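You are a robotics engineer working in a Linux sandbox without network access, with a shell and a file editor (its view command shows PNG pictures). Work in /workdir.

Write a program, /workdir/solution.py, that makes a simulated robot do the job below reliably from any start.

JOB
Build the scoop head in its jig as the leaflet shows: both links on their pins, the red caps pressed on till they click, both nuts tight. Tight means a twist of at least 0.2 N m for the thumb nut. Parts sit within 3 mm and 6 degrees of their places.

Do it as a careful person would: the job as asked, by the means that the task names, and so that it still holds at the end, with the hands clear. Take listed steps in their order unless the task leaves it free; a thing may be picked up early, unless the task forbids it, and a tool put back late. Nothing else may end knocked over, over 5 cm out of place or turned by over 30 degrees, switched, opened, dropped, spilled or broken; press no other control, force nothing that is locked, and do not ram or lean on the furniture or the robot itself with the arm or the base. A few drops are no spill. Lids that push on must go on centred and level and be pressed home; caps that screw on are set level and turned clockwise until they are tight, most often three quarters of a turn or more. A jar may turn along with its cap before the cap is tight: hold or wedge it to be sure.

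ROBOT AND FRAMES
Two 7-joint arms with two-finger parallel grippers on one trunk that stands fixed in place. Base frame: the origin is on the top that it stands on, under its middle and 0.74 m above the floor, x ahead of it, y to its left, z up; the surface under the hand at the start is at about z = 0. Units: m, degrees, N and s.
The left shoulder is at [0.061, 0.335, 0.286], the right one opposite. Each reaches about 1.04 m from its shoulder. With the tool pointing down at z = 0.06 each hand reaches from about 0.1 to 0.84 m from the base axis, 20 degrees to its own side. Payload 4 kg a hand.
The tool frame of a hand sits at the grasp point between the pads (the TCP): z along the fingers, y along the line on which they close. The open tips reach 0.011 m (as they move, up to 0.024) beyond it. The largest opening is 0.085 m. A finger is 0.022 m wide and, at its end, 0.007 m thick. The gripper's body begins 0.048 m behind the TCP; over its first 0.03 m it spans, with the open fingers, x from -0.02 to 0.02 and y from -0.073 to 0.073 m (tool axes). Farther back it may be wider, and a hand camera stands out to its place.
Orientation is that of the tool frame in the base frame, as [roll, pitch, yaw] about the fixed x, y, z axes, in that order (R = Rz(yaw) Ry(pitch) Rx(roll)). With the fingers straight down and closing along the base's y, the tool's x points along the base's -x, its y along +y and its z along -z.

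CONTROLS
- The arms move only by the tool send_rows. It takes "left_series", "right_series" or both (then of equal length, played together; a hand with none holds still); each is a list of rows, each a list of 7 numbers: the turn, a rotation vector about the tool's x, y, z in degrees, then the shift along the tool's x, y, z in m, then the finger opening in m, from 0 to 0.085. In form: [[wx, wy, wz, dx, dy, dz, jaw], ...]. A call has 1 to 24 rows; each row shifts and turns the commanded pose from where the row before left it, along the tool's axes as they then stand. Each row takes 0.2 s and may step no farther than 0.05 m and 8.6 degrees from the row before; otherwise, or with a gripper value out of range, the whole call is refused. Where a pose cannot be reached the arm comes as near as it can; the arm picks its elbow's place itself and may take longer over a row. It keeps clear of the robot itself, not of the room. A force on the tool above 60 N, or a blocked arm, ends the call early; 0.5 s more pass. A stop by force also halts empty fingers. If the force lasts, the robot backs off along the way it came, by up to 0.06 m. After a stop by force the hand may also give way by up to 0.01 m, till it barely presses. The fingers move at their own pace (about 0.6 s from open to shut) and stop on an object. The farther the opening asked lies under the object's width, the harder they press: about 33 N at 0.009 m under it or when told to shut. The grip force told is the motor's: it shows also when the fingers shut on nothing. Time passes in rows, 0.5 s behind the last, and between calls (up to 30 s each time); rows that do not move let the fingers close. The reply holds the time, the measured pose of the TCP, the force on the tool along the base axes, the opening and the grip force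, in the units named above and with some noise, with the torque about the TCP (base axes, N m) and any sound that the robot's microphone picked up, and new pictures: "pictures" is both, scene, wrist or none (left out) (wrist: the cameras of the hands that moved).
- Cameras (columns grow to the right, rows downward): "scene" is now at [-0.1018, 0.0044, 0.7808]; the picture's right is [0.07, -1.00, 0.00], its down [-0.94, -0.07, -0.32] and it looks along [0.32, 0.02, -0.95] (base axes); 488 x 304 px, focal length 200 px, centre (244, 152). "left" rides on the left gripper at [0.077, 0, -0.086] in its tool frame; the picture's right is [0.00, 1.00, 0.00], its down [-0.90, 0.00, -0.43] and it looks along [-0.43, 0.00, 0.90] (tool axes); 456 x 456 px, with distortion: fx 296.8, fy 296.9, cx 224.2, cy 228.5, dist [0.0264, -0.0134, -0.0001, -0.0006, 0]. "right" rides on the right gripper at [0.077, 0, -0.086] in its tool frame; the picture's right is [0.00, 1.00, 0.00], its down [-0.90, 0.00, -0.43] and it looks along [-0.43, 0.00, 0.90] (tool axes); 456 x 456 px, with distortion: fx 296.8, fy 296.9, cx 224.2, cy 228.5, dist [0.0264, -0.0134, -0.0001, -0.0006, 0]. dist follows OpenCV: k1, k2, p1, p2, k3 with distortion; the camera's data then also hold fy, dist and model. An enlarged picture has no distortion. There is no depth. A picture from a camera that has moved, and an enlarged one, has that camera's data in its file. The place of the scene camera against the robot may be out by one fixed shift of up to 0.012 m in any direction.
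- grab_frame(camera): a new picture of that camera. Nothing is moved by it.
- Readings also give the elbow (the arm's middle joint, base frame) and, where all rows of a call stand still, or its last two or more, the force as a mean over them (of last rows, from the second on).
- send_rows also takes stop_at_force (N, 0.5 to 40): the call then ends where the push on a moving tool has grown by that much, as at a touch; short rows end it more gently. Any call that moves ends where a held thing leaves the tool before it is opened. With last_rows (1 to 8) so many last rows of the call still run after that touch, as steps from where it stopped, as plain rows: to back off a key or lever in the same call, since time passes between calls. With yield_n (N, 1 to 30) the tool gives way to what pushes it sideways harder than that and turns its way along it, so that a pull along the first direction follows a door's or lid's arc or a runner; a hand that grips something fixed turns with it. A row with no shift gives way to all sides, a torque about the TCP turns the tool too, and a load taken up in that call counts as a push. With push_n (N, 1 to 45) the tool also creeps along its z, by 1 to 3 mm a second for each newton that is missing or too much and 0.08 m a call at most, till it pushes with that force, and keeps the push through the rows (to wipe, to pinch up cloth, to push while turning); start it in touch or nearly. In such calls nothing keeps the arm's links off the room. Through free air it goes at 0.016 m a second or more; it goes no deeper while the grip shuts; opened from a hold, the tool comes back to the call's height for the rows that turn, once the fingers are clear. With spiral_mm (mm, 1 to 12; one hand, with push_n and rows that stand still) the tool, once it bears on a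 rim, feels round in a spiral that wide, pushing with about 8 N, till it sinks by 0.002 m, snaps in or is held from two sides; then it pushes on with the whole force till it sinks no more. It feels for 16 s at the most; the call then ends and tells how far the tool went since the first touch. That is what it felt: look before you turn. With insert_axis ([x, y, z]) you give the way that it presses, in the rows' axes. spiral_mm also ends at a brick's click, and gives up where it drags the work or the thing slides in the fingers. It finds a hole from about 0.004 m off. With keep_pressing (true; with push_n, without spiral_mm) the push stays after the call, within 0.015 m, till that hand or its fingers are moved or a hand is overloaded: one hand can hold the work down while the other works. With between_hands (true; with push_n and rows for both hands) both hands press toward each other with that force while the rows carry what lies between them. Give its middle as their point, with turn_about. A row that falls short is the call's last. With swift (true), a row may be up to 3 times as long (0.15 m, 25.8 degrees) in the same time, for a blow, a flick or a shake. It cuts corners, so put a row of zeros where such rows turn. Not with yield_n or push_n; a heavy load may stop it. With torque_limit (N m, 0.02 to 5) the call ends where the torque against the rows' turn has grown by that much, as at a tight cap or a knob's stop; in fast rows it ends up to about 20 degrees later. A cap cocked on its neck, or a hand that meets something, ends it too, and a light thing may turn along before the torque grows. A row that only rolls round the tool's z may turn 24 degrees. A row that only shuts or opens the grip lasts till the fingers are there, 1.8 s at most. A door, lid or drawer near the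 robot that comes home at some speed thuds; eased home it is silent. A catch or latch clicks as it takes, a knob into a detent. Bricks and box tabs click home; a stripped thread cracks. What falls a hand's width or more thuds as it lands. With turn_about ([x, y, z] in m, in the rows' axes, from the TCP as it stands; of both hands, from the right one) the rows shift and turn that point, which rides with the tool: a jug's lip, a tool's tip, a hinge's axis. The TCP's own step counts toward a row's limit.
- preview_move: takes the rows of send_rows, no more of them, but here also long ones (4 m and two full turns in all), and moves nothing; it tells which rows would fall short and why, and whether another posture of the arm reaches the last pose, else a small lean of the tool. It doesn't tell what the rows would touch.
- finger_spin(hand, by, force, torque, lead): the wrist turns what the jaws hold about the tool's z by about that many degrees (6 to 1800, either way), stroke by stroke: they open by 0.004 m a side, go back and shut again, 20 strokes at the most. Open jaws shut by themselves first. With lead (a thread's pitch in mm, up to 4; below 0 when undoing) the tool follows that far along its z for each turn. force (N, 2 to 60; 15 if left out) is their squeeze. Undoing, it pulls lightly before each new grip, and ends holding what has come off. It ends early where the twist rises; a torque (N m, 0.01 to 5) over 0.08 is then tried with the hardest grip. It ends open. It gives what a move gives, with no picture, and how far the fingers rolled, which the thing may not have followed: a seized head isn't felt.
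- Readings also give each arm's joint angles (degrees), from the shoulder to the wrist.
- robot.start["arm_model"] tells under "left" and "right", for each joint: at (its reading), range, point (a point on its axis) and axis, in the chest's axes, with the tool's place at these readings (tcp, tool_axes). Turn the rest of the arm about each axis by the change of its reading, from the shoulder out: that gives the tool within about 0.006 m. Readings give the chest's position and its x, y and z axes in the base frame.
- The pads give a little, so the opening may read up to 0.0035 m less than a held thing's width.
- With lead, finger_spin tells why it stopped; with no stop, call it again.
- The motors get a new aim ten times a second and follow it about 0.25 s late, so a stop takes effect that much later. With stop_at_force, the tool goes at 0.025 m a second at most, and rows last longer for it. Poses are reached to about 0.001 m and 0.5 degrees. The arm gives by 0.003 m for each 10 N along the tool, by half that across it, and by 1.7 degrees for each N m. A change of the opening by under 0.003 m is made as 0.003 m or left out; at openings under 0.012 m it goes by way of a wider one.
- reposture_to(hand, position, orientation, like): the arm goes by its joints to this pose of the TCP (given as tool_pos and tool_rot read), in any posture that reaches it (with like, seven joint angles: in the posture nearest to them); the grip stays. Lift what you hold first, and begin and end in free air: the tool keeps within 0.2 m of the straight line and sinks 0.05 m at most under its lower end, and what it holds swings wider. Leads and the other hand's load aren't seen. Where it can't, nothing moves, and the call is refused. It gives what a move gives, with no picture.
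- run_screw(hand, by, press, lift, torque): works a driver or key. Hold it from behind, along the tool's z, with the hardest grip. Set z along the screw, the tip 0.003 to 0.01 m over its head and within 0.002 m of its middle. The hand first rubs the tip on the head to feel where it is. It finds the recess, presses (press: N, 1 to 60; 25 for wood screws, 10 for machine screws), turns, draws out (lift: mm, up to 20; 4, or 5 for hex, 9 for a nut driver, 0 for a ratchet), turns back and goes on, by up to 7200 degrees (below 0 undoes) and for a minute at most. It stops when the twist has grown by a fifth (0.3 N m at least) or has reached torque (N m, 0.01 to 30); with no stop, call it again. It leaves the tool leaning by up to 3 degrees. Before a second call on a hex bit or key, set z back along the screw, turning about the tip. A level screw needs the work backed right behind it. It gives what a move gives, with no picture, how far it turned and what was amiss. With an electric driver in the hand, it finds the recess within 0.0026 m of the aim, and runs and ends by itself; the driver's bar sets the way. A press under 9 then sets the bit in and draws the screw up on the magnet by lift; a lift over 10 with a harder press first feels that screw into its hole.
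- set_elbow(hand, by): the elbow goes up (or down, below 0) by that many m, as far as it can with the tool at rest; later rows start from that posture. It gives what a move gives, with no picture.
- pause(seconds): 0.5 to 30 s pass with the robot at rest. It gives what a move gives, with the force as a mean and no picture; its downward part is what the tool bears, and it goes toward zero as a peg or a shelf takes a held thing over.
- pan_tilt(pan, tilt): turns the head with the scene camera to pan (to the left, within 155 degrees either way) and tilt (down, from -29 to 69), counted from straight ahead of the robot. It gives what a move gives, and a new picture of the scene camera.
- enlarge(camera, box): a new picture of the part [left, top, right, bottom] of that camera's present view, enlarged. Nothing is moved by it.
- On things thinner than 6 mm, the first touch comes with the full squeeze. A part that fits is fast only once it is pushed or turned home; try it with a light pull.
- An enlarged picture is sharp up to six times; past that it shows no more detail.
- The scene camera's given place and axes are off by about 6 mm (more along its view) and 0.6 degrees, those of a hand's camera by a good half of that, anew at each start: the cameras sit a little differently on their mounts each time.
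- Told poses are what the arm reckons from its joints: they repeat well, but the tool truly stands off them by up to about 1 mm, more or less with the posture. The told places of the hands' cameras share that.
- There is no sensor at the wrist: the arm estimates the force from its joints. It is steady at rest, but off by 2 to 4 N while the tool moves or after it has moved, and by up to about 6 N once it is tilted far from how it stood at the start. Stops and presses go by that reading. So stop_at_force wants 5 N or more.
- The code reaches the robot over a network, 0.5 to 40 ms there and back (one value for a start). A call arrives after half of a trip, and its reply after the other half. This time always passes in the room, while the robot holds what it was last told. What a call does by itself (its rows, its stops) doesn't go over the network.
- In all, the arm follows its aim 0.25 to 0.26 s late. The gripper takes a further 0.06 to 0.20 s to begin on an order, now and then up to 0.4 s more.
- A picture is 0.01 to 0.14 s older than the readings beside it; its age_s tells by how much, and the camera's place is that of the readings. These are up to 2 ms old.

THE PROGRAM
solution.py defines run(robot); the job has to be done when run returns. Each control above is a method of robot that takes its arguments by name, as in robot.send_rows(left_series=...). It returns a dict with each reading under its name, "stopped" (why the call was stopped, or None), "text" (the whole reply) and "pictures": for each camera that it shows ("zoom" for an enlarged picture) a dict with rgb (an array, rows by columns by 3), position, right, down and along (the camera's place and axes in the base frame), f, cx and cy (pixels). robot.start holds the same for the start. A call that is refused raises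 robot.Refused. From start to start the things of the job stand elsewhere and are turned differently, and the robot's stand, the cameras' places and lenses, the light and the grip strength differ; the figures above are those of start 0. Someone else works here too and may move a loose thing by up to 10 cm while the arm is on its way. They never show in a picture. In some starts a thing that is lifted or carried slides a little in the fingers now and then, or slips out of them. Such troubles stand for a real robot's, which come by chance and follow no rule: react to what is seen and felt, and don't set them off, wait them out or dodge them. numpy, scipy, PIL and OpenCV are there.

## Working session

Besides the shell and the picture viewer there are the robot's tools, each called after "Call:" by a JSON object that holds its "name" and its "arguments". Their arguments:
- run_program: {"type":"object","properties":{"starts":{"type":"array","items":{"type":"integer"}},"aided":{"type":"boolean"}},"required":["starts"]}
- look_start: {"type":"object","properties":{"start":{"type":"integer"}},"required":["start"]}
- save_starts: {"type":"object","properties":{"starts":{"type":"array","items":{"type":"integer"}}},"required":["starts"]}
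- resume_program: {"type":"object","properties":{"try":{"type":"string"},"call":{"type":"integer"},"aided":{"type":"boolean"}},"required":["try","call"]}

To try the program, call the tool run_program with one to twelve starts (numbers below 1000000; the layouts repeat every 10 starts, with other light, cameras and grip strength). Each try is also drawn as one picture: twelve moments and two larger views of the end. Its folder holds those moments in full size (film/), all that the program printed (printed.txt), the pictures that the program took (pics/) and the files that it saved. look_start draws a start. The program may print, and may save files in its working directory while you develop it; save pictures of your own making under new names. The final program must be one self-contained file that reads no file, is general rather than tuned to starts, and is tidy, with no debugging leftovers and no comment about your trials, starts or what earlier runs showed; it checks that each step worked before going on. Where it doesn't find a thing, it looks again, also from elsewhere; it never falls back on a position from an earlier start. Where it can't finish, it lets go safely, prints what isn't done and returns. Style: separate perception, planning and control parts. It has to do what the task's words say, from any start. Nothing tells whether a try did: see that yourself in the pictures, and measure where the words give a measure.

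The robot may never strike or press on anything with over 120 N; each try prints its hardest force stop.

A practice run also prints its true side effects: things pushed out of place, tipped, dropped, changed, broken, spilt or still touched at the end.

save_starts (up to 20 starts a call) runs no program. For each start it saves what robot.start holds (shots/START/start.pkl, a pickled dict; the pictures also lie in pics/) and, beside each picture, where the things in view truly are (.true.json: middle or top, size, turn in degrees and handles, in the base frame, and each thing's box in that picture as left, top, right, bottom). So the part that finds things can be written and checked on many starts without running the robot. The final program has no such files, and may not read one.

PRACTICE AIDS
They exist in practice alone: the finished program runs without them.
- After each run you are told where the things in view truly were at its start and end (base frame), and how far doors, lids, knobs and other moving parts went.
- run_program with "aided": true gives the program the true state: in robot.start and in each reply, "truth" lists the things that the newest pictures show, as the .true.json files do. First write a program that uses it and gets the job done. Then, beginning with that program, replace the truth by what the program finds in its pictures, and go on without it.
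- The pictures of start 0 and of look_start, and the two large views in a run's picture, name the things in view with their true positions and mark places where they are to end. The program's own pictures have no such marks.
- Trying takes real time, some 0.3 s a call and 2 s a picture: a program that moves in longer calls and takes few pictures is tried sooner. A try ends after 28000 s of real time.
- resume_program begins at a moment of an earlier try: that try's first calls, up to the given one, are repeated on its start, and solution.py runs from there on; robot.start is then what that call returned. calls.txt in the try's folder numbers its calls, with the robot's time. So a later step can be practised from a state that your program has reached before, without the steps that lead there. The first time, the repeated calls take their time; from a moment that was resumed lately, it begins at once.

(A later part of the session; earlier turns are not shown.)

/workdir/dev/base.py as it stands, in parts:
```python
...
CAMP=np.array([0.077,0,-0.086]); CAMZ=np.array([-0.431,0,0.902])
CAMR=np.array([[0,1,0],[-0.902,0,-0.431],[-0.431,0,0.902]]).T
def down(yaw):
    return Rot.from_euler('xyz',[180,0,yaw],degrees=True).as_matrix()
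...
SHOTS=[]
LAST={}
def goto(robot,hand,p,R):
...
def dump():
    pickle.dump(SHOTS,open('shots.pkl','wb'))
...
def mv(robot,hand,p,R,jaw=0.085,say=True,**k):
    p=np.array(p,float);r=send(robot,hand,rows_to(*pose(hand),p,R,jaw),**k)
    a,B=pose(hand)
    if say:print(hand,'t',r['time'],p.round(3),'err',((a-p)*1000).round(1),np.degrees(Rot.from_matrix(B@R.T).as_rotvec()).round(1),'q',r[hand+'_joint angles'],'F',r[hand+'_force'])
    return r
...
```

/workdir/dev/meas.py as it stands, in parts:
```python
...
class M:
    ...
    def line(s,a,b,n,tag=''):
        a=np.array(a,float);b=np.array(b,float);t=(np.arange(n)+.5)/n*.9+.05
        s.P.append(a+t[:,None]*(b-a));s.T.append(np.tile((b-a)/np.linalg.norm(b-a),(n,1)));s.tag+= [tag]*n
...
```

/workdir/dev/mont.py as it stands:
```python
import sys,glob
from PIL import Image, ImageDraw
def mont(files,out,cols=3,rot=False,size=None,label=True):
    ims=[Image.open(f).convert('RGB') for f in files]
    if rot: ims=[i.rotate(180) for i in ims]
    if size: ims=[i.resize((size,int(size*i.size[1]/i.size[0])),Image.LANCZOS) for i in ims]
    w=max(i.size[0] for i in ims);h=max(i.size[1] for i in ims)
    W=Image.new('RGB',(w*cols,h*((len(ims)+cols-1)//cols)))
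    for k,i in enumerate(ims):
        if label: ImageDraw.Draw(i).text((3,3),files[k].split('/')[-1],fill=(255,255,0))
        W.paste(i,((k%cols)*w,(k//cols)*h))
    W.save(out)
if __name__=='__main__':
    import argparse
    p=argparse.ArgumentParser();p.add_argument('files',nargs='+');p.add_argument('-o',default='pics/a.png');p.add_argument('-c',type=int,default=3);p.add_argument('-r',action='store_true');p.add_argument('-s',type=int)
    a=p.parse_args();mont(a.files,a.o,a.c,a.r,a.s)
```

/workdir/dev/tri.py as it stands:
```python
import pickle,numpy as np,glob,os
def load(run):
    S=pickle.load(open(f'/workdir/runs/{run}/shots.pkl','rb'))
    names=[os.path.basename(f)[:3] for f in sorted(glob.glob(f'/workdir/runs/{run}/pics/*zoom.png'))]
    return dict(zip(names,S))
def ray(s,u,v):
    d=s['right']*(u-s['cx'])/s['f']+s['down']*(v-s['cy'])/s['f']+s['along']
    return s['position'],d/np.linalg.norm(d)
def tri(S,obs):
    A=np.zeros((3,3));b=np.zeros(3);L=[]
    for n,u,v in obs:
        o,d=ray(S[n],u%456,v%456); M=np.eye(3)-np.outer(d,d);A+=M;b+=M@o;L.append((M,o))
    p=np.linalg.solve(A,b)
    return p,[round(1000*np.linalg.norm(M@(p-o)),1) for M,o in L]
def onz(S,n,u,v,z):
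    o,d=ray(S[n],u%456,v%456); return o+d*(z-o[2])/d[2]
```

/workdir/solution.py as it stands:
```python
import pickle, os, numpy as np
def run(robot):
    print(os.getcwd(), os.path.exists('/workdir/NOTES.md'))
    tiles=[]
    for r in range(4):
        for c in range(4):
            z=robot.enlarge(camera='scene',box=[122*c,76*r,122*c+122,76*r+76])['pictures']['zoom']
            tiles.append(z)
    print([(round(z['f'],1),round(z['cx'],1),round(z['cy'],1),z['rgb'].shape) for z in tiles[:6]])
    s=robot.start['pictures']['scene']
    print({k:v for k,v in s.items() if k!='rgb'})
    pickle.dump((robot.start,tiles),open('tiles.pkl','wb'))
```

View /workdir/pics/a.png

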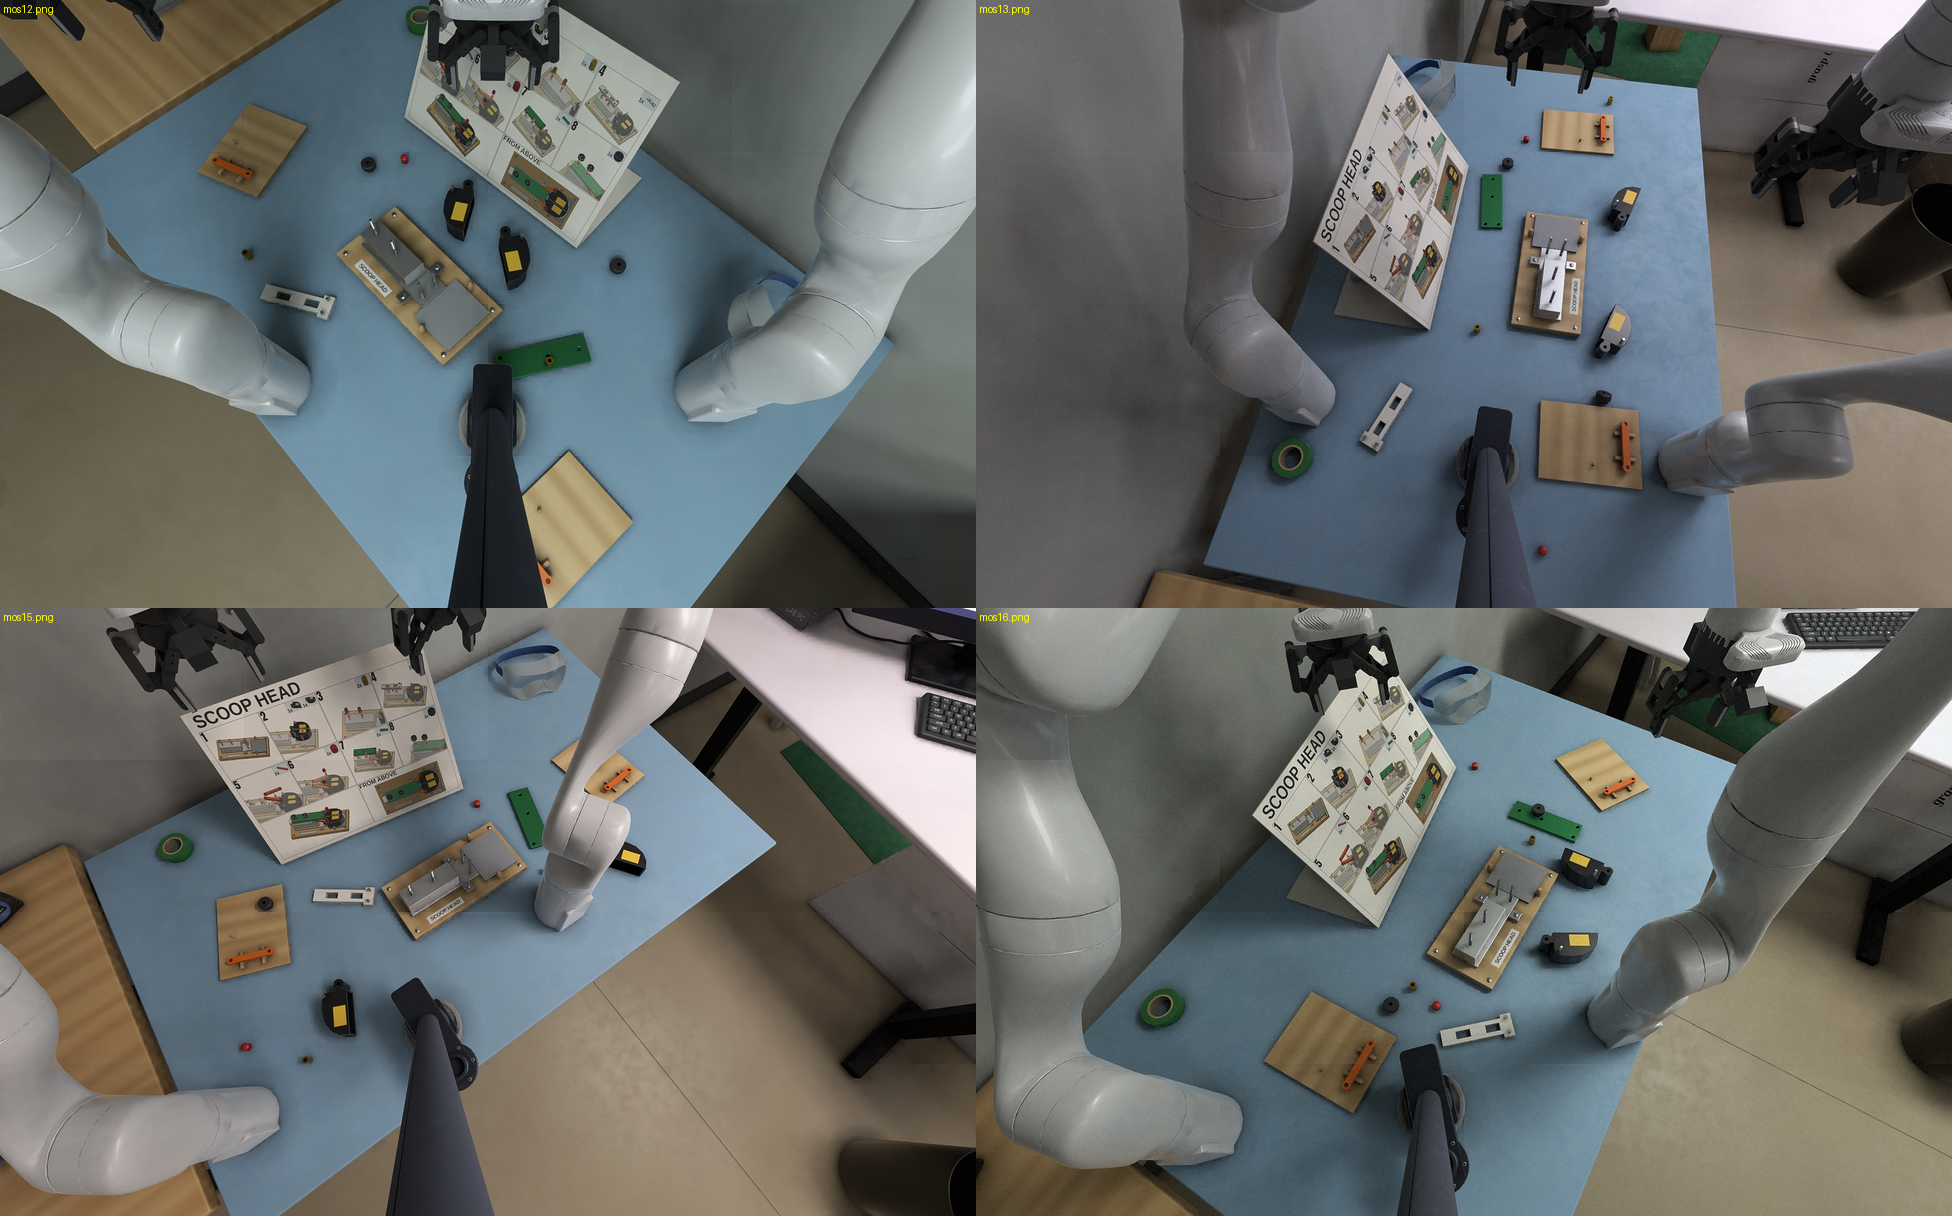

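```bash
cd /workdir; ls runs/011_start12/film runs/005_start0/film; python3 - <<'E'
from PIL import Image
for s in (12,13):
    im=Image.open(f'/workdir/runs/011_start{s}/film.png');print(im.size)
E
```

```text
runs/005_start0/film:
00_0s.png
01_6s.png
02_12s.png
03_12s.png
04_18s.png
05_28s.png
06_33s.png
07_39s.png
08_44s.png
09_44s.png
10_55s.png
11_56s.png

runs/011_start12/film:
00_0s.png
01_0s.png
02_0s.png
03_0s.png
04_0s.png
05_0s.png
06_0s.png
07_0s.png
08_0s.png
09_0s.png
10_0s.png
11_0s.png
(1280, 1000)
(1280, 1000)
```

View /workdir/runs/011_start12/film.png

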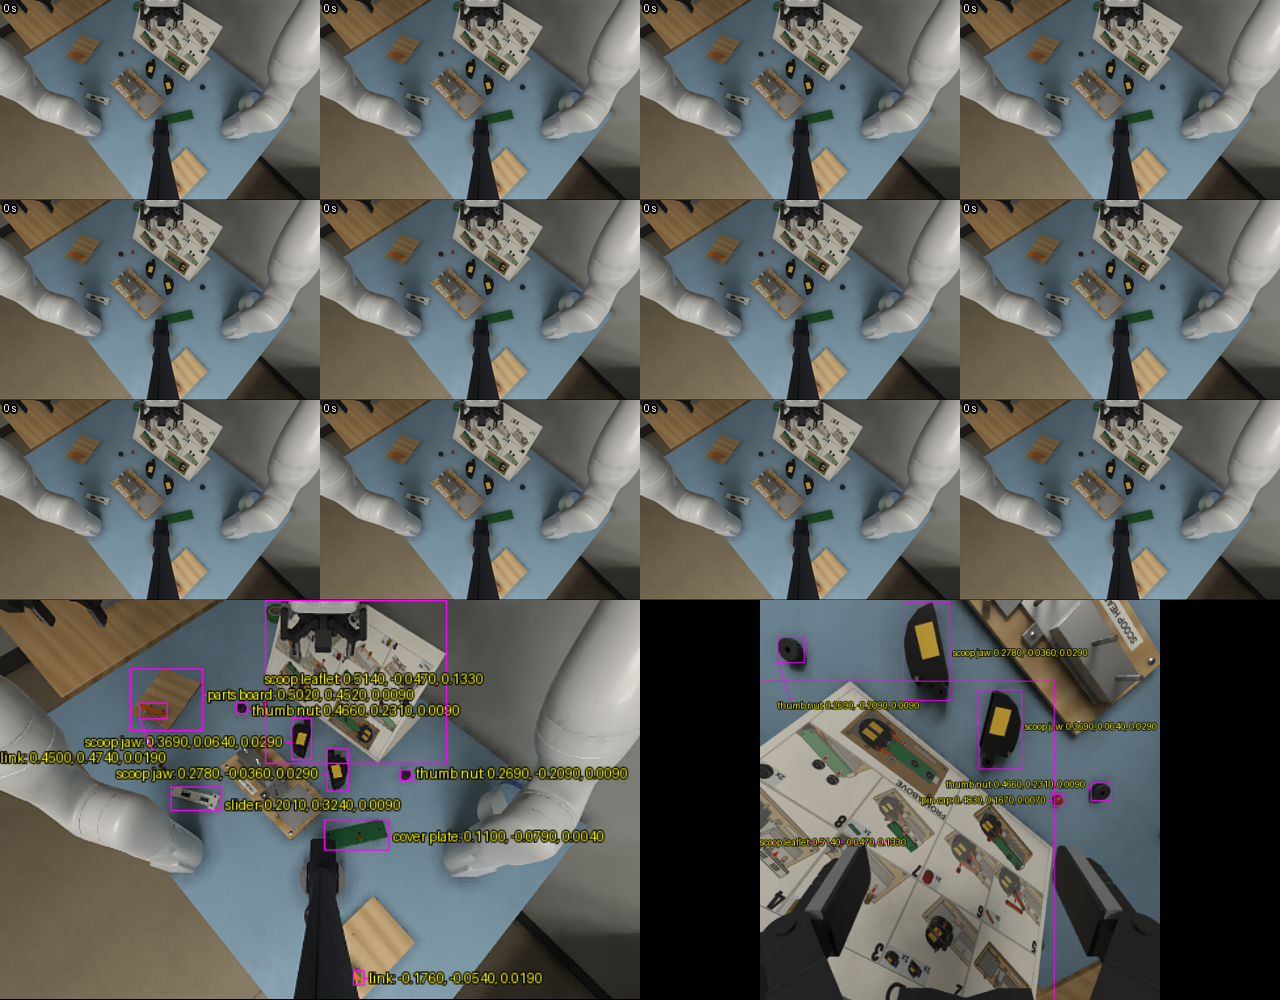

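```bash
cd /workdir; python3 - <<'E'
import pickle,numpy as np
from scipy.spatial.transform import Rotation as Rot
np.set_printoptions(precision=3,suppress=True,linewidth=200)
for s in (0,5):
  S=pickle.load(open(f'/workdir/shots/{s}/start.pkl','rb'))
  for h in ('left','right'):
    m=S['arm_model'][h]
    if s==0 and h=='left': print({k:(v if k!='joints' else v[:2]) for k,v in m.items()})
    J=m['joints'] if 'joints' in m else None
    pts=np.array([j['point'] for j in J])*1000;ax=np.array([j['axis'] for j in J]);q=np.array([j['at'] for j in J])
    T=np.eye(4);P=[];A=[]
    for i in range(7):
        P.append(T[:3,:3]@pts[i]+T[:3,3]);A.append(T[:3,:3]@ax[i])
        R=Rot.from_rotvec(ax[i]/np.linalg.norm(ax[i])*np.radians(-q[i])).as_matrix();M=np.eye(4);M[:3,:3]=R;M[:3,3]=pts[i]-R@pts[i];T=T@M
    print(h);print(np.c_[P,A].round(2));print(T[:3,:3]@np.array(m['tcp'])*1000+T[:3,3]);print(T[:3,:3]@np.array(m['tool_axes']).T)
E
```

```text
{'at': [14.32, 11.38, 50.63, 92.46, -8.84, 80.36, -142.76], 'range': [[-175.0, 175.0], [-126.0, 126.0], [-175.0, 175.0], [2.0, 145.0], [-175.0, 175.0], [-117.0, 117.0], [-175.0, 175.0]], 'point': [[0.06, 0.33, -0.1283], [0.0613, 0.3352, 0.0], [0.1031, 0.3311, 0.2063], [0.1471, 0.3157, 0.4115], [0.3143, 0.435, 0.3757], [0.3975, 0.4981, 0.358], [0.3975, 0.4981, 0.1905]], 'axis': [[0.0, 0.0, -1.0], [0.2473, 0.9689, 0.0], [0.1912, -0.0488, 0.9803], [-0.5775, 0.802, 0.1526], [0.7848, 0.5968, -0.1672], [-0.6052, 0.7961, 0.0011], [-0.0005, 0.001, -1.0]], 'slides': [False, False, False, False, False, False, False], 'tcp': [0.3975, 0.4983, 0.0485], 'tool_axes': [[-1.0, -0.0001, 0.0005], [-0.0001, 1.0, 0.001], [-0.0005, 0.001, -1.0]]}Traceback (most recent call last):
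  File "<stdin>", line 10, in <module>
TypeError: 'NoneType' object is not iterable
```

```bash
cd /workdir; python3 - <<'E'
import pickle,numpy as np
from scipy.spatial.transform import Rotation as Rot
np.set_printoptions(precision=3,suppress=True,linewidth=200)
for s in (0,):
  S=pickle.load(open(f'/workdir/shots/{s}/start.pkl','rb'))
  for h in ('left','right'):
    m=S['arm_model'][h]
    pts=np.array(m['point'])*1000;ax=np.array(m['axis']);q=np.array(m['at'])
    T=np.eye(4);P=[];A=[]
    for i in range(7):
        P.append(T[:3,:3]@pts[i]+T[:3,3]);A.append(T[:3,:3]@ax[i])
        R=Rot.from_rotvec(ax[i]/np.linalg.norm(ax[i])*np.radians(-q[i])).as_matrix();M=np.eye(4);M[:3,:3]=R;M[:3,3]=pts[i]-R@pts[i];T=T@M
    print(h);print(np.c_[P,A].round(2));print(T[:3,:3]@np.array(m['tcp'])*1000+T[:3,3]);print(T[:3,:3]@np.array(m['tool_axes']).T)
E
```

```text
left
[[  60.    330.   -128.3     0.      0.     -1.  ]
 [  59.97  335.36   -0.     -0.      1.      0.  ]
 [  59.97  341.72  210.44    0.      0.      1.  ]
 [  60.04  335.27  420.77   -0.      1.      0.  ]
 [  60.05  328.92  629.16    0.     -0.      1.  ]
 [  60.05  328.77  735.07   -0.      1.      0.  ]
 [  60.11  328.57  902.57    0.     -0.      1.  ]]
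[  60.197  328.494 1044.574]
[[-1.  0.  0.]
 [-0. -1. -0.]
 [ 0. -0.  1.]]
right
[[  60.   -330.   -128.3     0.      0.      1.  ]
 [  60.06 -335.38    0.     -0.      1.      0.  ]
 [  60.01 -341.77  210.44    0.     -0.     -1.  ]
 [  59.94 -335.35  420.81   -0.      1.      0.  ]
 [  59.95 -328.96  629.27    0.      0.     -1.  ]
 [  59.93 -328.86  735.18    0.      1.      0.  ]
 [  59.89 -328.66  902.68    0.      0.     -1.  ]]
[  59.865 -328.662 1044.68 ]
[[-1. -0. -0.]
 [ 0. -1. -0.]
 [-0. -0.  1.]]
```

```bash
cd /workdir; cat dev/base.py > solution.py; cat >> solution.py <<'E'
def aim(c,t):
    c=np.array(c,float);z=np.array(t)-c;z/=np.linalg.norm(z);r=np.cross(z,[0,0,1]);r/=np.linalg.norm(r);d=np.cross(z,r)
    R=np.c_[r,d,z]@np.linalg.inv(CAMR);U,_,V=np.linalg.svd(R);R=U@V
    return c-R@CAMP,R
def run(robot):
    LAST.update(robot.start)
    def q(r,h,t): print(t,r['time'],r[h+'_joint angles'],r[h+'_tool_pos'],r[h+'_tool_rot'],r['stopped'])
    r=robot.set_elbow(hand='left',by=0.3);q(r,'left','elbow');LAST.update(r);print(r['text'][:300])
    r=mv(robot,'left',[0.25,0.62,0.2],down(180));r=robot.set_elbow(hand='left',by=0.3);q(r,'left','elbow');LAST.update(r)
    r=mv(robot,'left',[0.3,0.1,0.2],down(100));r=robot.set_elbow(hand='left',by=0.1);q(r,'left','elbow');LAST.update(r)
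    r=mv(robot,'left',[0.35,0.5,0.3],down(100));r=robot.set_elbow(hand='left',by=0.1);q(r,'left','elbow');LAST.update(r)
    for c,t in (((-0.25,-0.5,0.55),(-0.05,0,0.45)),((0.0,-0.55,0.75),(-0.05,0,0.6)),((0.38,-0.15,0.5),(-0.05,0,0.45)),((-0.25,-0.35,0.35),(-0.03,0,0.1)),((-0.35,-0.2,0.5),(-0.05,0,0.35))):
        p,R=aim(c,t)
        if goto(robot,'right',p,R):
            z=dict(robot.enlarge(camera='right',box=[0,0,456,456])['pictures']['zoom']);SHOTS.append(z)
    dump()
E
```

```text
(no output)
```

Call:
{"name": "run_program", "arguments": {"starts": [0]}}

```text
start 0: the program ran to its end; ended at 37 s after 16 calls; force stops 0; side effects: none; picture: runs/012_start0/film.png
truly, at the start (base frame, m): scoop jaw middle [0.278, 0.311, 0.029], turned -98.0 degrees; scoop jaw middle [0.003, -0.108, 0.029], turned -117.0 degrees; link middle [0.212, -0.262, 0.019], turned -94.0 degrees; slider middle [0.367, 0.056, 0.009], turned -160.0 degrees; cover plate middle [0.258, -0.123, 0.004], turned -117.0 degrees; pin cap middle [0.336, 0.169, 0.007], turned -156.0 degrees; thumb nut middle [0.394, 0.396, 0.009], turned -18.0 degrees; pin cap middle [0.236, -0.092, 0.015], turned 13.0 degrees; thumb nut middle [0.413, -0.381, 0.009], turned -111.0 degrees; scoop leaflet middle [0.559, 0.092, 0.133], turned -94.0 degrees; parts board middle [0.181, 0.483, 0.009], turned -70.0 degrees; insulating tape middle [0.622, 0.545, 0.01], turned -90.0 degrees
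truly, at the end (base frame, m): scoop jaw middle [0.278, 0.311, 0.029], turned -98.0 degrees; bush middle [0.201, 0.362, 0.01], turned 47.0 degrees; scoop jaw middle [0.003, -0.108, 0.029], turned -117.0 degrees; link middle [0.212, -0.262, 0.019], turned -94.0 degrees; slider middle [0.367, 0.056, 0.009], turned -160.0 degrees; cover plate middle [0.258, -0.123, 0.004], turned -117.0 degrees; pin cap middle [0.336, 0.169, 0.007], turned -156.0 degrees; thumb nut middle [0.394, 0.396, 0.009], turned -18.0 degrees; pin cap middle [0.236, -0.092, 0.015], turned 13.0 degrees; thumb nut middle [0.413, -0.381, 0.009], turned -111.0 degrees; parts board middle [0.181, 0.483, 0.009], turned -70.0 degrees; insulating tape middle [0.622, 0.545, 0.01], turned -90.0 degrees
elbow 0.8 [14.3, 11.4, 50.6, 92.5, -8.8, 80.4, -142.7] [0.3975, 0.4985, 0.3344] [179.9, 0.0, 180.0] None
time: 0.8
left_tool_pos: [0.3975, 0.4985, 0.3344]
left_tool_rot: [179.9, 0.0, 180.0]
left_force: [-0.1, 0.0, 0.0]
left_torque: [0.0, -0.01, 0.0]
left_width: 0.0851
left_gripper_force: 0.0
left_joint angles: [14.3, 11.4, 50.6, 92.5, -8.8, 80.4, -142.7]
left_elbow: [0.147, 0.316, 0.6969]
left hand out
left t 2.7 [0.25 0.62 0.2 ] err [-0.9 -0.7  0. ] [-0.1  0.  -0.1] q [-14.0, 17.0, 54.3, 115.0, -16.7, 56.1, -103.4] F [0.6, 2.0, 0.1]
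elbow 4.0 [-24.2, 14.5, 40.3, 114.6, -11.3, 54.8, -109.8] [0.2496, 0.6193, 0.2004] [180.0, -0.1, 180.0] None
left t 7.1 [0.3 0.1 0.2] err [-0.2 -0.1  0.6] [ 0.  -0.1 -0.3] q [32.9, 11.7, -12.6, 115.5, 3.3, 53.2, -147.0] F [0.9, 0.7, -1.0]
elbow 8.0 [32.9, 11.6, -12.6, 115.6, 3.2, 53.0, -147.0] [0.2996, 0.0998, 0.2003] [179.9, 0.1, 99.9] None
left t 11.2 [0.35 0.5  0.3 ] err [ 0.4 -0.9  0.2] [-0.1 -0.  -0.1] q [-9.5, 4.7, 23.0, 103.3, -2.0, 72.4, -66.8] F [0.1, 1.7, 0.0]
elbow 12.1 [-9.5, 4.7, 23.0, 103.3, -2.0, 72.4, -66.8] [0.3504, 0.4991, 0.3003] [-180.0, 0.1, 99.9] None
refused [-0.21174049 -0.40435124  0.4979181 ] it found no way there; nothing moved
refused [-0.00891131 -0.45197562  0.68969403] it found no way there; nothing moved
refused [ 0.27935145 -0.11489004  0.45570371] it found no way there; nothing moved
```

```bash
cd /workdir; python3 dev/mont.py runs/012_start0/pics/*zoom.png -c 2 -s 700 -o pics/a.png; python3 -c "
import pickle
for s in pickle.load(open('/workdir/runs/012_start0/shots.pkl','rb')): print({k:v for k,v in s.items() if k!='rgb'})"; cat runs/012_start0/calls.txt | cut -c1-150 | tail -8
```

```text
{'position': array([-0.2497, -0.3494,  0.3498]), 'right': array([ 0.848 , -0.5301,  0.0043]), 'down': array([-0.2705, -0.4399, -0.8563]), 'along': array([ 0.4558,  0.7249, -0.5164]), 'f': 300.0, 'cx': 223.8, 'cy': 228.3, 'age_s': 0.027}
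{'position': array([-0.3494, -0.1997,  0.4993]), 'right': array([ 0.5549, -0.8319,  0.002 ]), 'down': array([-0.3179, -0.2142, -0.9236]), 'along': array([ 0.7688,  0.5119, -0.3834]), 'f': 300.0, 'cx': 223.8, 'cy': 228.3, 'age_s': 0.038}
6 11.2 s send_rows
7 12.1 s set_elbow
8 32.1 s reposture_to
9 33.2 s pause
10 33.2 s enlarge
11 35.5 s reposture_to
12 36.5 s pause
13 36.5 s enlarge
```

View /workdir/pics/a.png

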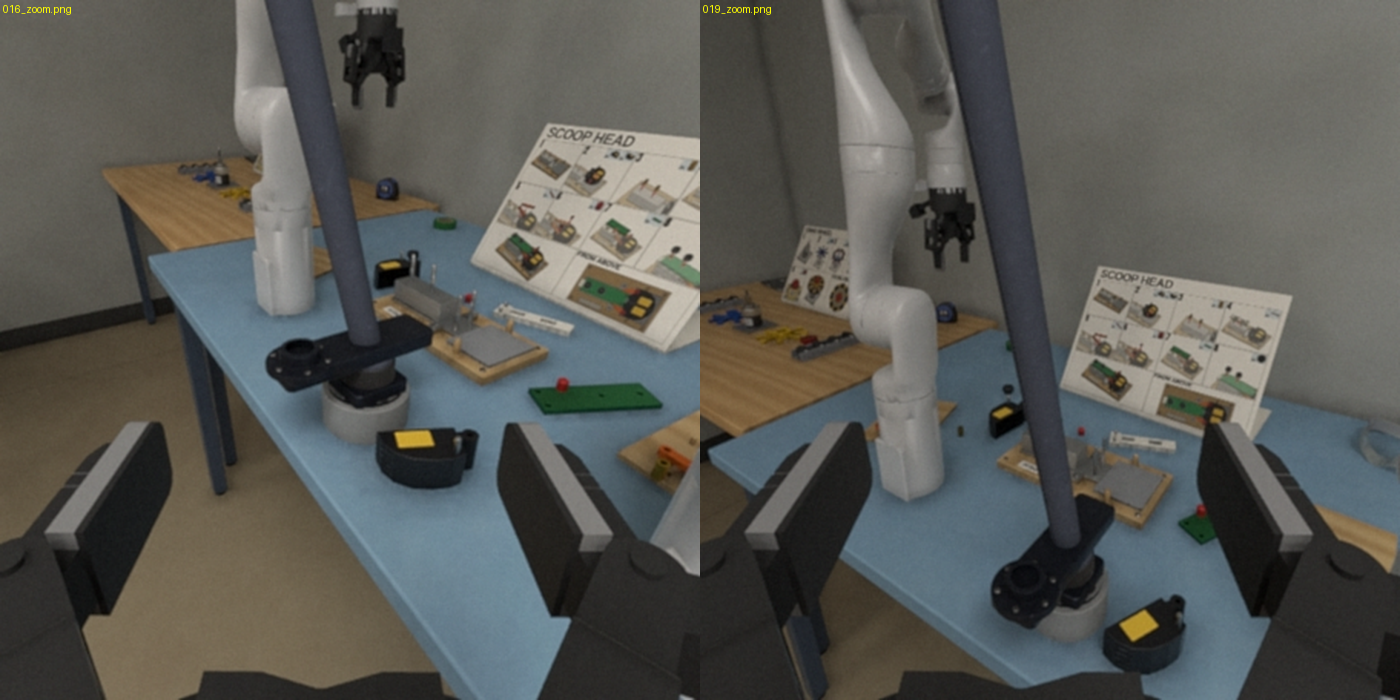

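```bash
cd /workdir/dev; python3 - <<'E'
import pickle,numpy as np
from tri import *
np.set_printoptions(precision=0,suppress=True)
A,B=pickle.load(open('/workdir/runs/012_start0/shots.pkl','rb'));S={'a':A,'b':B};k=456/700
def t(n,a,b):
    p,e=tri(S,[('a',a[0]*k,a[1]*k),('b',(b[0]-700)*k,b[1]*k)]);print(n,p*1000,e)
t('polebase',(365,340),(1066,540));t('ring',(299,349),(1024,574));t('barfrontR',(432,326),(1113,508));t('barfrontL',(410,314),(1086,497))
t('ringback',(270,366),(1003,606))
def ony(n,u,v,y=0):
    o,d=ray(S[n],u*k,v*k);return 1000*(o+d*(y-o[1])/d[1])
print(ony('a',292,0),ony('a',266,0),ony('a',318,0),ony('b',966-700,0),ony('a',349,340),ony('a',380,335))
print(onz(S,'a',366*k,442*k,0)*1000,onz(S,'b',(1070-700)*k,640*k,0)*1000)
print(onz(S,'a',290*k,314*k,0)*1000,onz(S,'a',258*k,305*k,0)*1000,onz(S,'b',(905-700)*k,500*k,0)*1000,onz(S,'b',(880-700)*k,488*k,0)*1000)
E
```

```text
polebase [ -6.  -2. 106.] [np.float64(1.2), np.float64(1.2)]
ring [-79.   4. 117.] [np.float64(0.9), np.float64(0.9)]
barfrontR [ 64. -27. 114.] [np.float64(2.4), np.float64(2.4)]
barfrontL [ 64.  10. 113.] [np.float64(2.2), np.float64(2.2)]
ringback [-111.    5.  106.] [np.float64(0.1), np.float64(0.1)]
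[-73.   0. 392.] [-92.   0. 391.] [-53.   0. 393.] [-125.    0.  577.] [-23.   0. 112.] [ 17.   0. 106.]
[-24. -38.   0.] [-38. -29.  -0.]
[ 45. 290.   0.] [ 13. 351.   0.] [ 15. 306.  -0.] [ 11. 363.   0.]
```

```bash
mkdir -p /workdir/src; cd /workdir
cat > src/10_geometry.py <<'E'
"""Builds the scoop head in its jig.

Lengths are in millimetres and angles in degrees; a pose is a 4 x 4 matrix.
The file has five parts: geometry, the models of things, perception, planning
and control. The job itself, in the leaflet's order, comes last.
"""
import itertools
import math
from dataclasses import dataclass
from functools import cached_property

import cv2
import numpy as np
from scipy.spatial.transform import Rotation


# =============================================================================
# Geometry
# =============================================================================

def shift(x=0.0, y=0.0, z=0.0):
    pose = np.eye(4)
    pose[:3, 3] = x, y, z
    return pose


def turn(axis, degrees):
    """A turn about the x (0), y (1) or z (2) axis."""
    c, s = math.cos(math.radians(degrees)), math.sin(math.radians(degrees))
    i, j = (axis + 1) % 3, (axis + 2) % 3
    pose = np.eye(4)
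    pose[i, i], pose[i, j], pose[j, i], pose[j, j] = c, -s, s, c
    return pose


def flat(x=0.0, y=0.0, z=0.0, yaw=0.0):
    return shift(x, y, z) @ turn(2, yaw)


def inv(pose):
    back = np.eye(4)
    back[:3, :3] = pose[:3, :3].T
    back[:3, 3] = -pose[:3, :3].T @ pose[:3, 3]
    return back


def carry(pose, points):
    return np.asarray(points, float) @ pose[:3, :3].T + pose[:3, 3]


def from_step(step):
    """The pose of a six-vector: a shift, then a rotation vector in degrees."""
    pose = shift(*step[:3])
    pose[:3, :3] = cv2.Rodrigues(np.radians(np.asarray(step[3:], float)))[0]
    return pose


def to_step(pose):
    return np.r_[pose[:3, 3], Rotation.from_matrix(pose[:3, :3]).as_rotvec(degrees=True)]


def yaw_of(pose):
    return math.degrees(math.atan2(pose[1, 0], pose[0, 0]))


def lean_of(pose):
    """How far the pose's z axis is from pointing up."""
    return math.degrees(math.acos(np.clip(pose[2, 2], -1, 1)))


def apart(a, b):
    """The level distance between two poses."""
    return float(np.hypot(*(a[:2, 3] - b[:2, 3])))


def raised(pose, by):
    return shift(z=by) @ pose


def wrap(degrees):
    return (degrees + 180.0) % 360.0 - 180.0


def rectangle(x0, x1, y0, y1):
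    return np.array([(x0, y0), (x1, y0), (x1, y1), (x0, y1)], float)


def circle(x, y, radius, count=16):
    angles = np.arange(count) * 2 * np.pi / count
    return np.c_[x + radius * np.cos(angles), y + radius * np.sin(angles)]


def at_height(outline, z):
    return np.c_[outline, np.full(len(outline), float(z))]


class Solids:
    """A union of convex pieces, each a list of planes with outward normals."""

    def __init__(self, pieces=()):
        self.pieces = list(pieces)

    @staticmethod
    def prism(outline, bottom, top):
        outline = np.asarray(outline, float)
        sides = np.roll(outline, -1, 0) - outline
        normals = np.c_[sides[:, 1], -sides[:, 0]] / np.hypot(*sides.T)[:, None]
        normals *= np.sign(normals[0] @ (outline[0] - outline.mean(0)))
        walls = np.c_[at_height(normals, 0), -(normals * outline).sum(1)]
        return Solids([np.r_[walls, [(0, 0, 1, -top), (0, 0, -1, bottom)]]])

    def __add__(self, other):
        return Solids(self.pieces + other.pieces)

    def moved(self, pose):
        back = inv(pose)
        return Solids(piece @ back for piece in self.pieces)

    def grown(self, by):
        return Solids(piece - (0, 0, 0, by) for piece in self.pieces)

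    @cached_property
    def _stack(self):
        starts = np.cumsum([0] + [len(piece) for piece in self.pieces[:-1]])
        return np.concatenate(self.pieces).astype(np.float32), starts

    def _heights(self, points):
        planes = self._stack[0]
        return planes[:, :3] @ np.asarray(points, np.float32).T + planes[:, 3:]

    def gaps(self, points):
        """A lower bound of the distance from each piece (rows) to each point."""
        return np.maximum.reduceat(self._heights(points), self._stack[1])

    def near(self, points, within):
        if not self.pieces:
            return self
        return Solids(itertools.compress(self.pieces, self.gaps(points).min(1) < within))

    def distance(self, points):
        return self.gaps(points).min(0) if self.pieces else np.full(len(points), np.inf)

    def hide(self, eye, points):
        """Which points a piece hides from the eye."""
        if not self.pieces or not len(points):
            return np.zeros(len(points), bool)
        start = self._heights(points)
        slope = self._heights([eye]) - start
        cross = -start / np.where(slope == 0, 1e-9, slope)
        enter = np.maximum.reduceat(np.where(slope < 0, cross, 0), self._stack[1])
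        leave = np.minimum.reduceat(np.where(slope >= 0, cross, 1), self._stack[1])
        return (np.maximum(enter, 0) < np.minimum(leave, 1)).any(0)


def beads(start, end, radius, count=None):
    """Balls (x, y, z, radius) strung along a line."""
    count = count or int(math.dist(start, end) / radius) + 2
    return np.c_[np.linspace(start, end, count), np.full(count, float(radius))]


def carry_balls(pose, balls):
    return np.c_[carry(pose, balls[:, :3]), balls[:, 3]]


def ball_gap(these, those):
    """The least distance between two sets of balls."""
    a, b = these[:, :3], those[:, :3]
    squares = (a * a).sum(1)[:, None] + (b * b).sum(1) - 2 * a @ b.T
    return float((np.sqrt(np.maximum(squares, 0)) - these[:, 3:] - those[:, 3]).min())


def balls_hide(balls, eye, points):
    """Which points a ball hides from the eye."""
    if not len(balls) or not len(points):
        return np.zeros(len(points), bool)
    rays, centres = points - eye, balls[:, :3] - eye
    lengths = np.linalg.norm(rays, axis=1)[:, None]
    along = rays @ centres.T / lengths
    nearest = np.clip(along, 0, lengths)
    squares = (centres ** 2).sum(1) - 2 * along * nearest + nearest ** 2
    return (squares < balls[:, 3] ** 2).any(1)
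E
python3 - <<'E'
import pickle,numpy as np
from scipy.spatial.transform import Rotation as Rot
np.set_printoptions(precision=1,suppress=True,linewidth=200)
for s in range(0,30,3):
    S=pickle.load(open(f'/workdir/shots/{s}/start.pkl','rb'))
    o=[]
    for h in('left','right'):
        p=S['pictures'][h];R=Rot.from_euler('xyz',S[h+'_tool_rot'],degrees=True).as_matrix()
        Rc=R.T@np.array([p['right'],p['down'],p['along']]).T
        o+=[R.T@(p['position']-S[h+'_tool_pos'])*1000,Rot.from_matrix(Rc).as_euler('xyz',degrees=True),round(p['f']),p['cx'],p['cy']]
    print(s,*o)
E
```

```text
0 [ 77.5   0.5 -87.2] [-25.5  -0.1  90.1] 297 224.2 228.5 [ 76.2   0.4 -85.5] [-25.6   0.   90.1] 297 224.2 228.5
3 [ 76.6   1.  -87.1] [-25.6  -0.1  89.9] 297 224.2 228.5 [ 75.9  -0.1 -86. ] [-25.6  -0.1  89.9] 297 224.2 228.5
6 [ 77.7  -0.1 -87. ] [-25.4  -0.1  89.9] 297 224.2 228.5 [ 76.7   0.7 -85.9] [-25.4  -0.1  90. ] 297 224.2 228.5
9 [ 75.9   1.  -87.1] [-25.5  -0.1  90. ] 297 224.2 228.5 [ 76.1  -0.6 -85.5] [-25.5  -0.   90. ] 297 224.2 228.5
12 [ 76.7   0.5 -87.1] [-25.4   0.   90. ] 297 224.2 228.5 [ 76.2  -0.3 -86. ] [-25.4   0.   90. ] 297 224.2 228.5
15 [ 77.   -0.7 -86.9] [-25.5  -0.1  89.9] 297 224.2 228.5 [ 77.2   0.2 -85.9] [-25.5  -0.1  89.9] 297 224.2 228.5
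18 [ 76.2   0.5 -87.1] [-25.4  -0.   89.9] 297 224.2 228.5 [ 76.2  -0.5 -85.7] [-25.4   0.   90. ] 297 224.2 228.5
21 [ 77.4  -0.3 -87.2] [-25.6  -0.1  90. ] 297 224.2 228.5 [ 77.4   0.9 -86. ] [-25.6  -0.1  90. ] 297 224.2 228.5
24 [ 76.2  -0.5 -87.1] [-25.6  -0.1  89.9] 297 224.2 228.5 [ 77.3  -0.8 -85.7] [-25.6  -0.   90. ] 297 224.2 228.5
27 [ 77.3  -0.7 -87. ] [-25.4   0.1  90. ] 297 224.2 228.5 [ 77.6   0.4 -85.6] [-25.5   0.1  90. ] 297 224.2 228.5
```

```bash
cd /workdir; cat > dev/colstat.py <<'E'
import pickle,numpy as np,cv2,json,glob
np.set_printoptions(precision=2,suppress=True,linewidth=200)
def table(im):
    f=im[::6,::6].reshape(-1,3).astype(np.float32)+1;f=f[f[:,2]>50];b=np.log(f[:,2]/f[:,0]);k=np.percentile(b,92);return np.median(f[abs(b-k)<.1],0)
pts={12:dict(jaw=[(455,190),(512,237)],lab=[(458,210)],nut=[(365,160),(621,262)],cap=[(404,159)],link=[(232,167)],cover=[(570,350)],slider=[(268,293)],wood=[(255,140),(580,500),(440,340)],pad=[(450,315)],block=[(395,255)],leaf=[(640,75)],arm=[(200,340)],wall=[(800,100)],tape=[(415,12)],bush=[(247,253)]),
13:dict(jaw=[(1634-976,200),(1606-976,340)],lab=[(1616-976,323)],nut=[(1505-976,160),(1606-976,395)],cap=[(1525-976,139),(1543-976,550)],link=[(1625-976,445)],cover=[(1492-976,205)],slider=[(1404-976,392)],wood=[(1570-976,130),(1570-976,440)],pad=[(1555-976,228)],block=[(1552-976,287)],leaf=[(1340-976,250)],arm=[(1290-976,370)],bush=[(1477-976,329),(1610-976,101)]),
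15:dict(jaw=[(335,1030-608)],lab=[(339,1016-608)],nut=[(262,903-608)],cap=[(477,804-608),(245,1047-608)],link=[(250,958-608)],cover=[(520,800-608)],slider=[(318,895-608)],wood=[(250,920-608)],pad=[(490,858-608)],bush=[(306,1059-608)]),
16:dict(jaw=[(1562-976,950-608)],lab=[(1580-976,940-608)],nut=[(1388-976,1002-608)],cap=[(1436-976,1006-608)],link=[(1358-976,1064-608)],cover=[(1560-976,825-608)],slider=[(1446-976,1038-608)],wood=[(1310-976,1040-608)],pad=[(1520-976,872-608)],bush=[(1412-976,987-608),(1532-976,841-608)])}
for s,P in pts.items():
    im=cv2.imread(f'/workdir/pics/mos{s}.png')[...,::-1];t=table(im);print(s,'table',t)
    for k,v in P.items():
        o=[]
        for x,y in v:
            c=np.median(im[2*y-2:2*y+3,2*x-2:2*x+3].reshape(-1,3),0)/t*[.66,.87,1];o.append(c)
        print('  ',k,*o)
E
python3 dev/colstat.py
```

```text
12 table [ 92. 120. 136.]
   jaw [0.11 0.12 0.12] [0.15 0.17 0.17]
   lab [1.16 1.02 0.32]
   nut [0.2  0.22 0.23] [0.24 0.26 0.27]
   cap [0.98 0.44 0.45]
   link [0.87 0.42 0.11]
   cover [0.19 0.53 0.31]
   slider [0.7  0.72 0.68]
   wood [0.67 0.57 0.38] [1.23 1.11 0.82] [0.83 0.89 0.91]
   pad [0.78 0.84 0.87]
   block [0.52 0.57 0.57]
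   leaf [1.2  1.25 1.21]
   arm [1.03 1.11 1.12]
   wall [0.65 0.71 0.7 ]
   tape [0.47 0.43 0.32]
   bush [0.32 0.27 0.07]
13 table [ 86. 104. 124.]
   jaw [1.08 1.01 0.66] [0.85 0.91 0.94]
   lab [1.54 1.42 0.81]
   nut [0.37 0.39 0.42] [0.35 0.4  0.41]
   cap [0.64 0.25 0.26] [0.81 0.3  0.29]
   link [1.15 0.64 0.35]
   cover [0.29 0.77 0.48]
   slider [1.18 1.25 1.21]
   wood [1.43 1.34 1.03] [0.98 0.9  0.68]
   pad [0.98 1.05 1.1 ]
   block [1.63 1.78 1.81]
   leaf [1.18 1.24 1.19]
   arm [0.83 0.9  0.9 ]
   bush [0.71 0.64 0.28] [0.58 0.58 0.23]
15 table [101. 121. 136.]
   jaw [0.15 0.16 0.15]
   lab [1.18 1.04 0.33]
   nut [0.21 0.22 0.24]
   cap [0.94 0.34 0.34] [0.83 0.24 0.23]
   link [1.07 0.52 0.16]
   cover [0.22 0.58 0.34]
   slider [1.18 1.24 1.19]
   wood [0.88 0.75 0.51]
   pad [0.74 0.81 0.83]
   bush [0.13 0.09 0.  ]
16 table [ 87. 109. 120.]
   jaw [0.44 0.48 0.48]
   lab [1.6  1.44 0.7 ]
   nut [0.27 0.28 0.29]
   cap [0.93 0.28 0.27]
   link [0.94 0.48 0.19]
   cover [0.33 0.85 0.52]
   slider [1.23 1.29 1.25]
   wood [0.94 0.85 0.62]
   pad [0.79 0.85 0.87]
   bush [0.61 0.53 0.21] [0.5  0.52 0.21]
```

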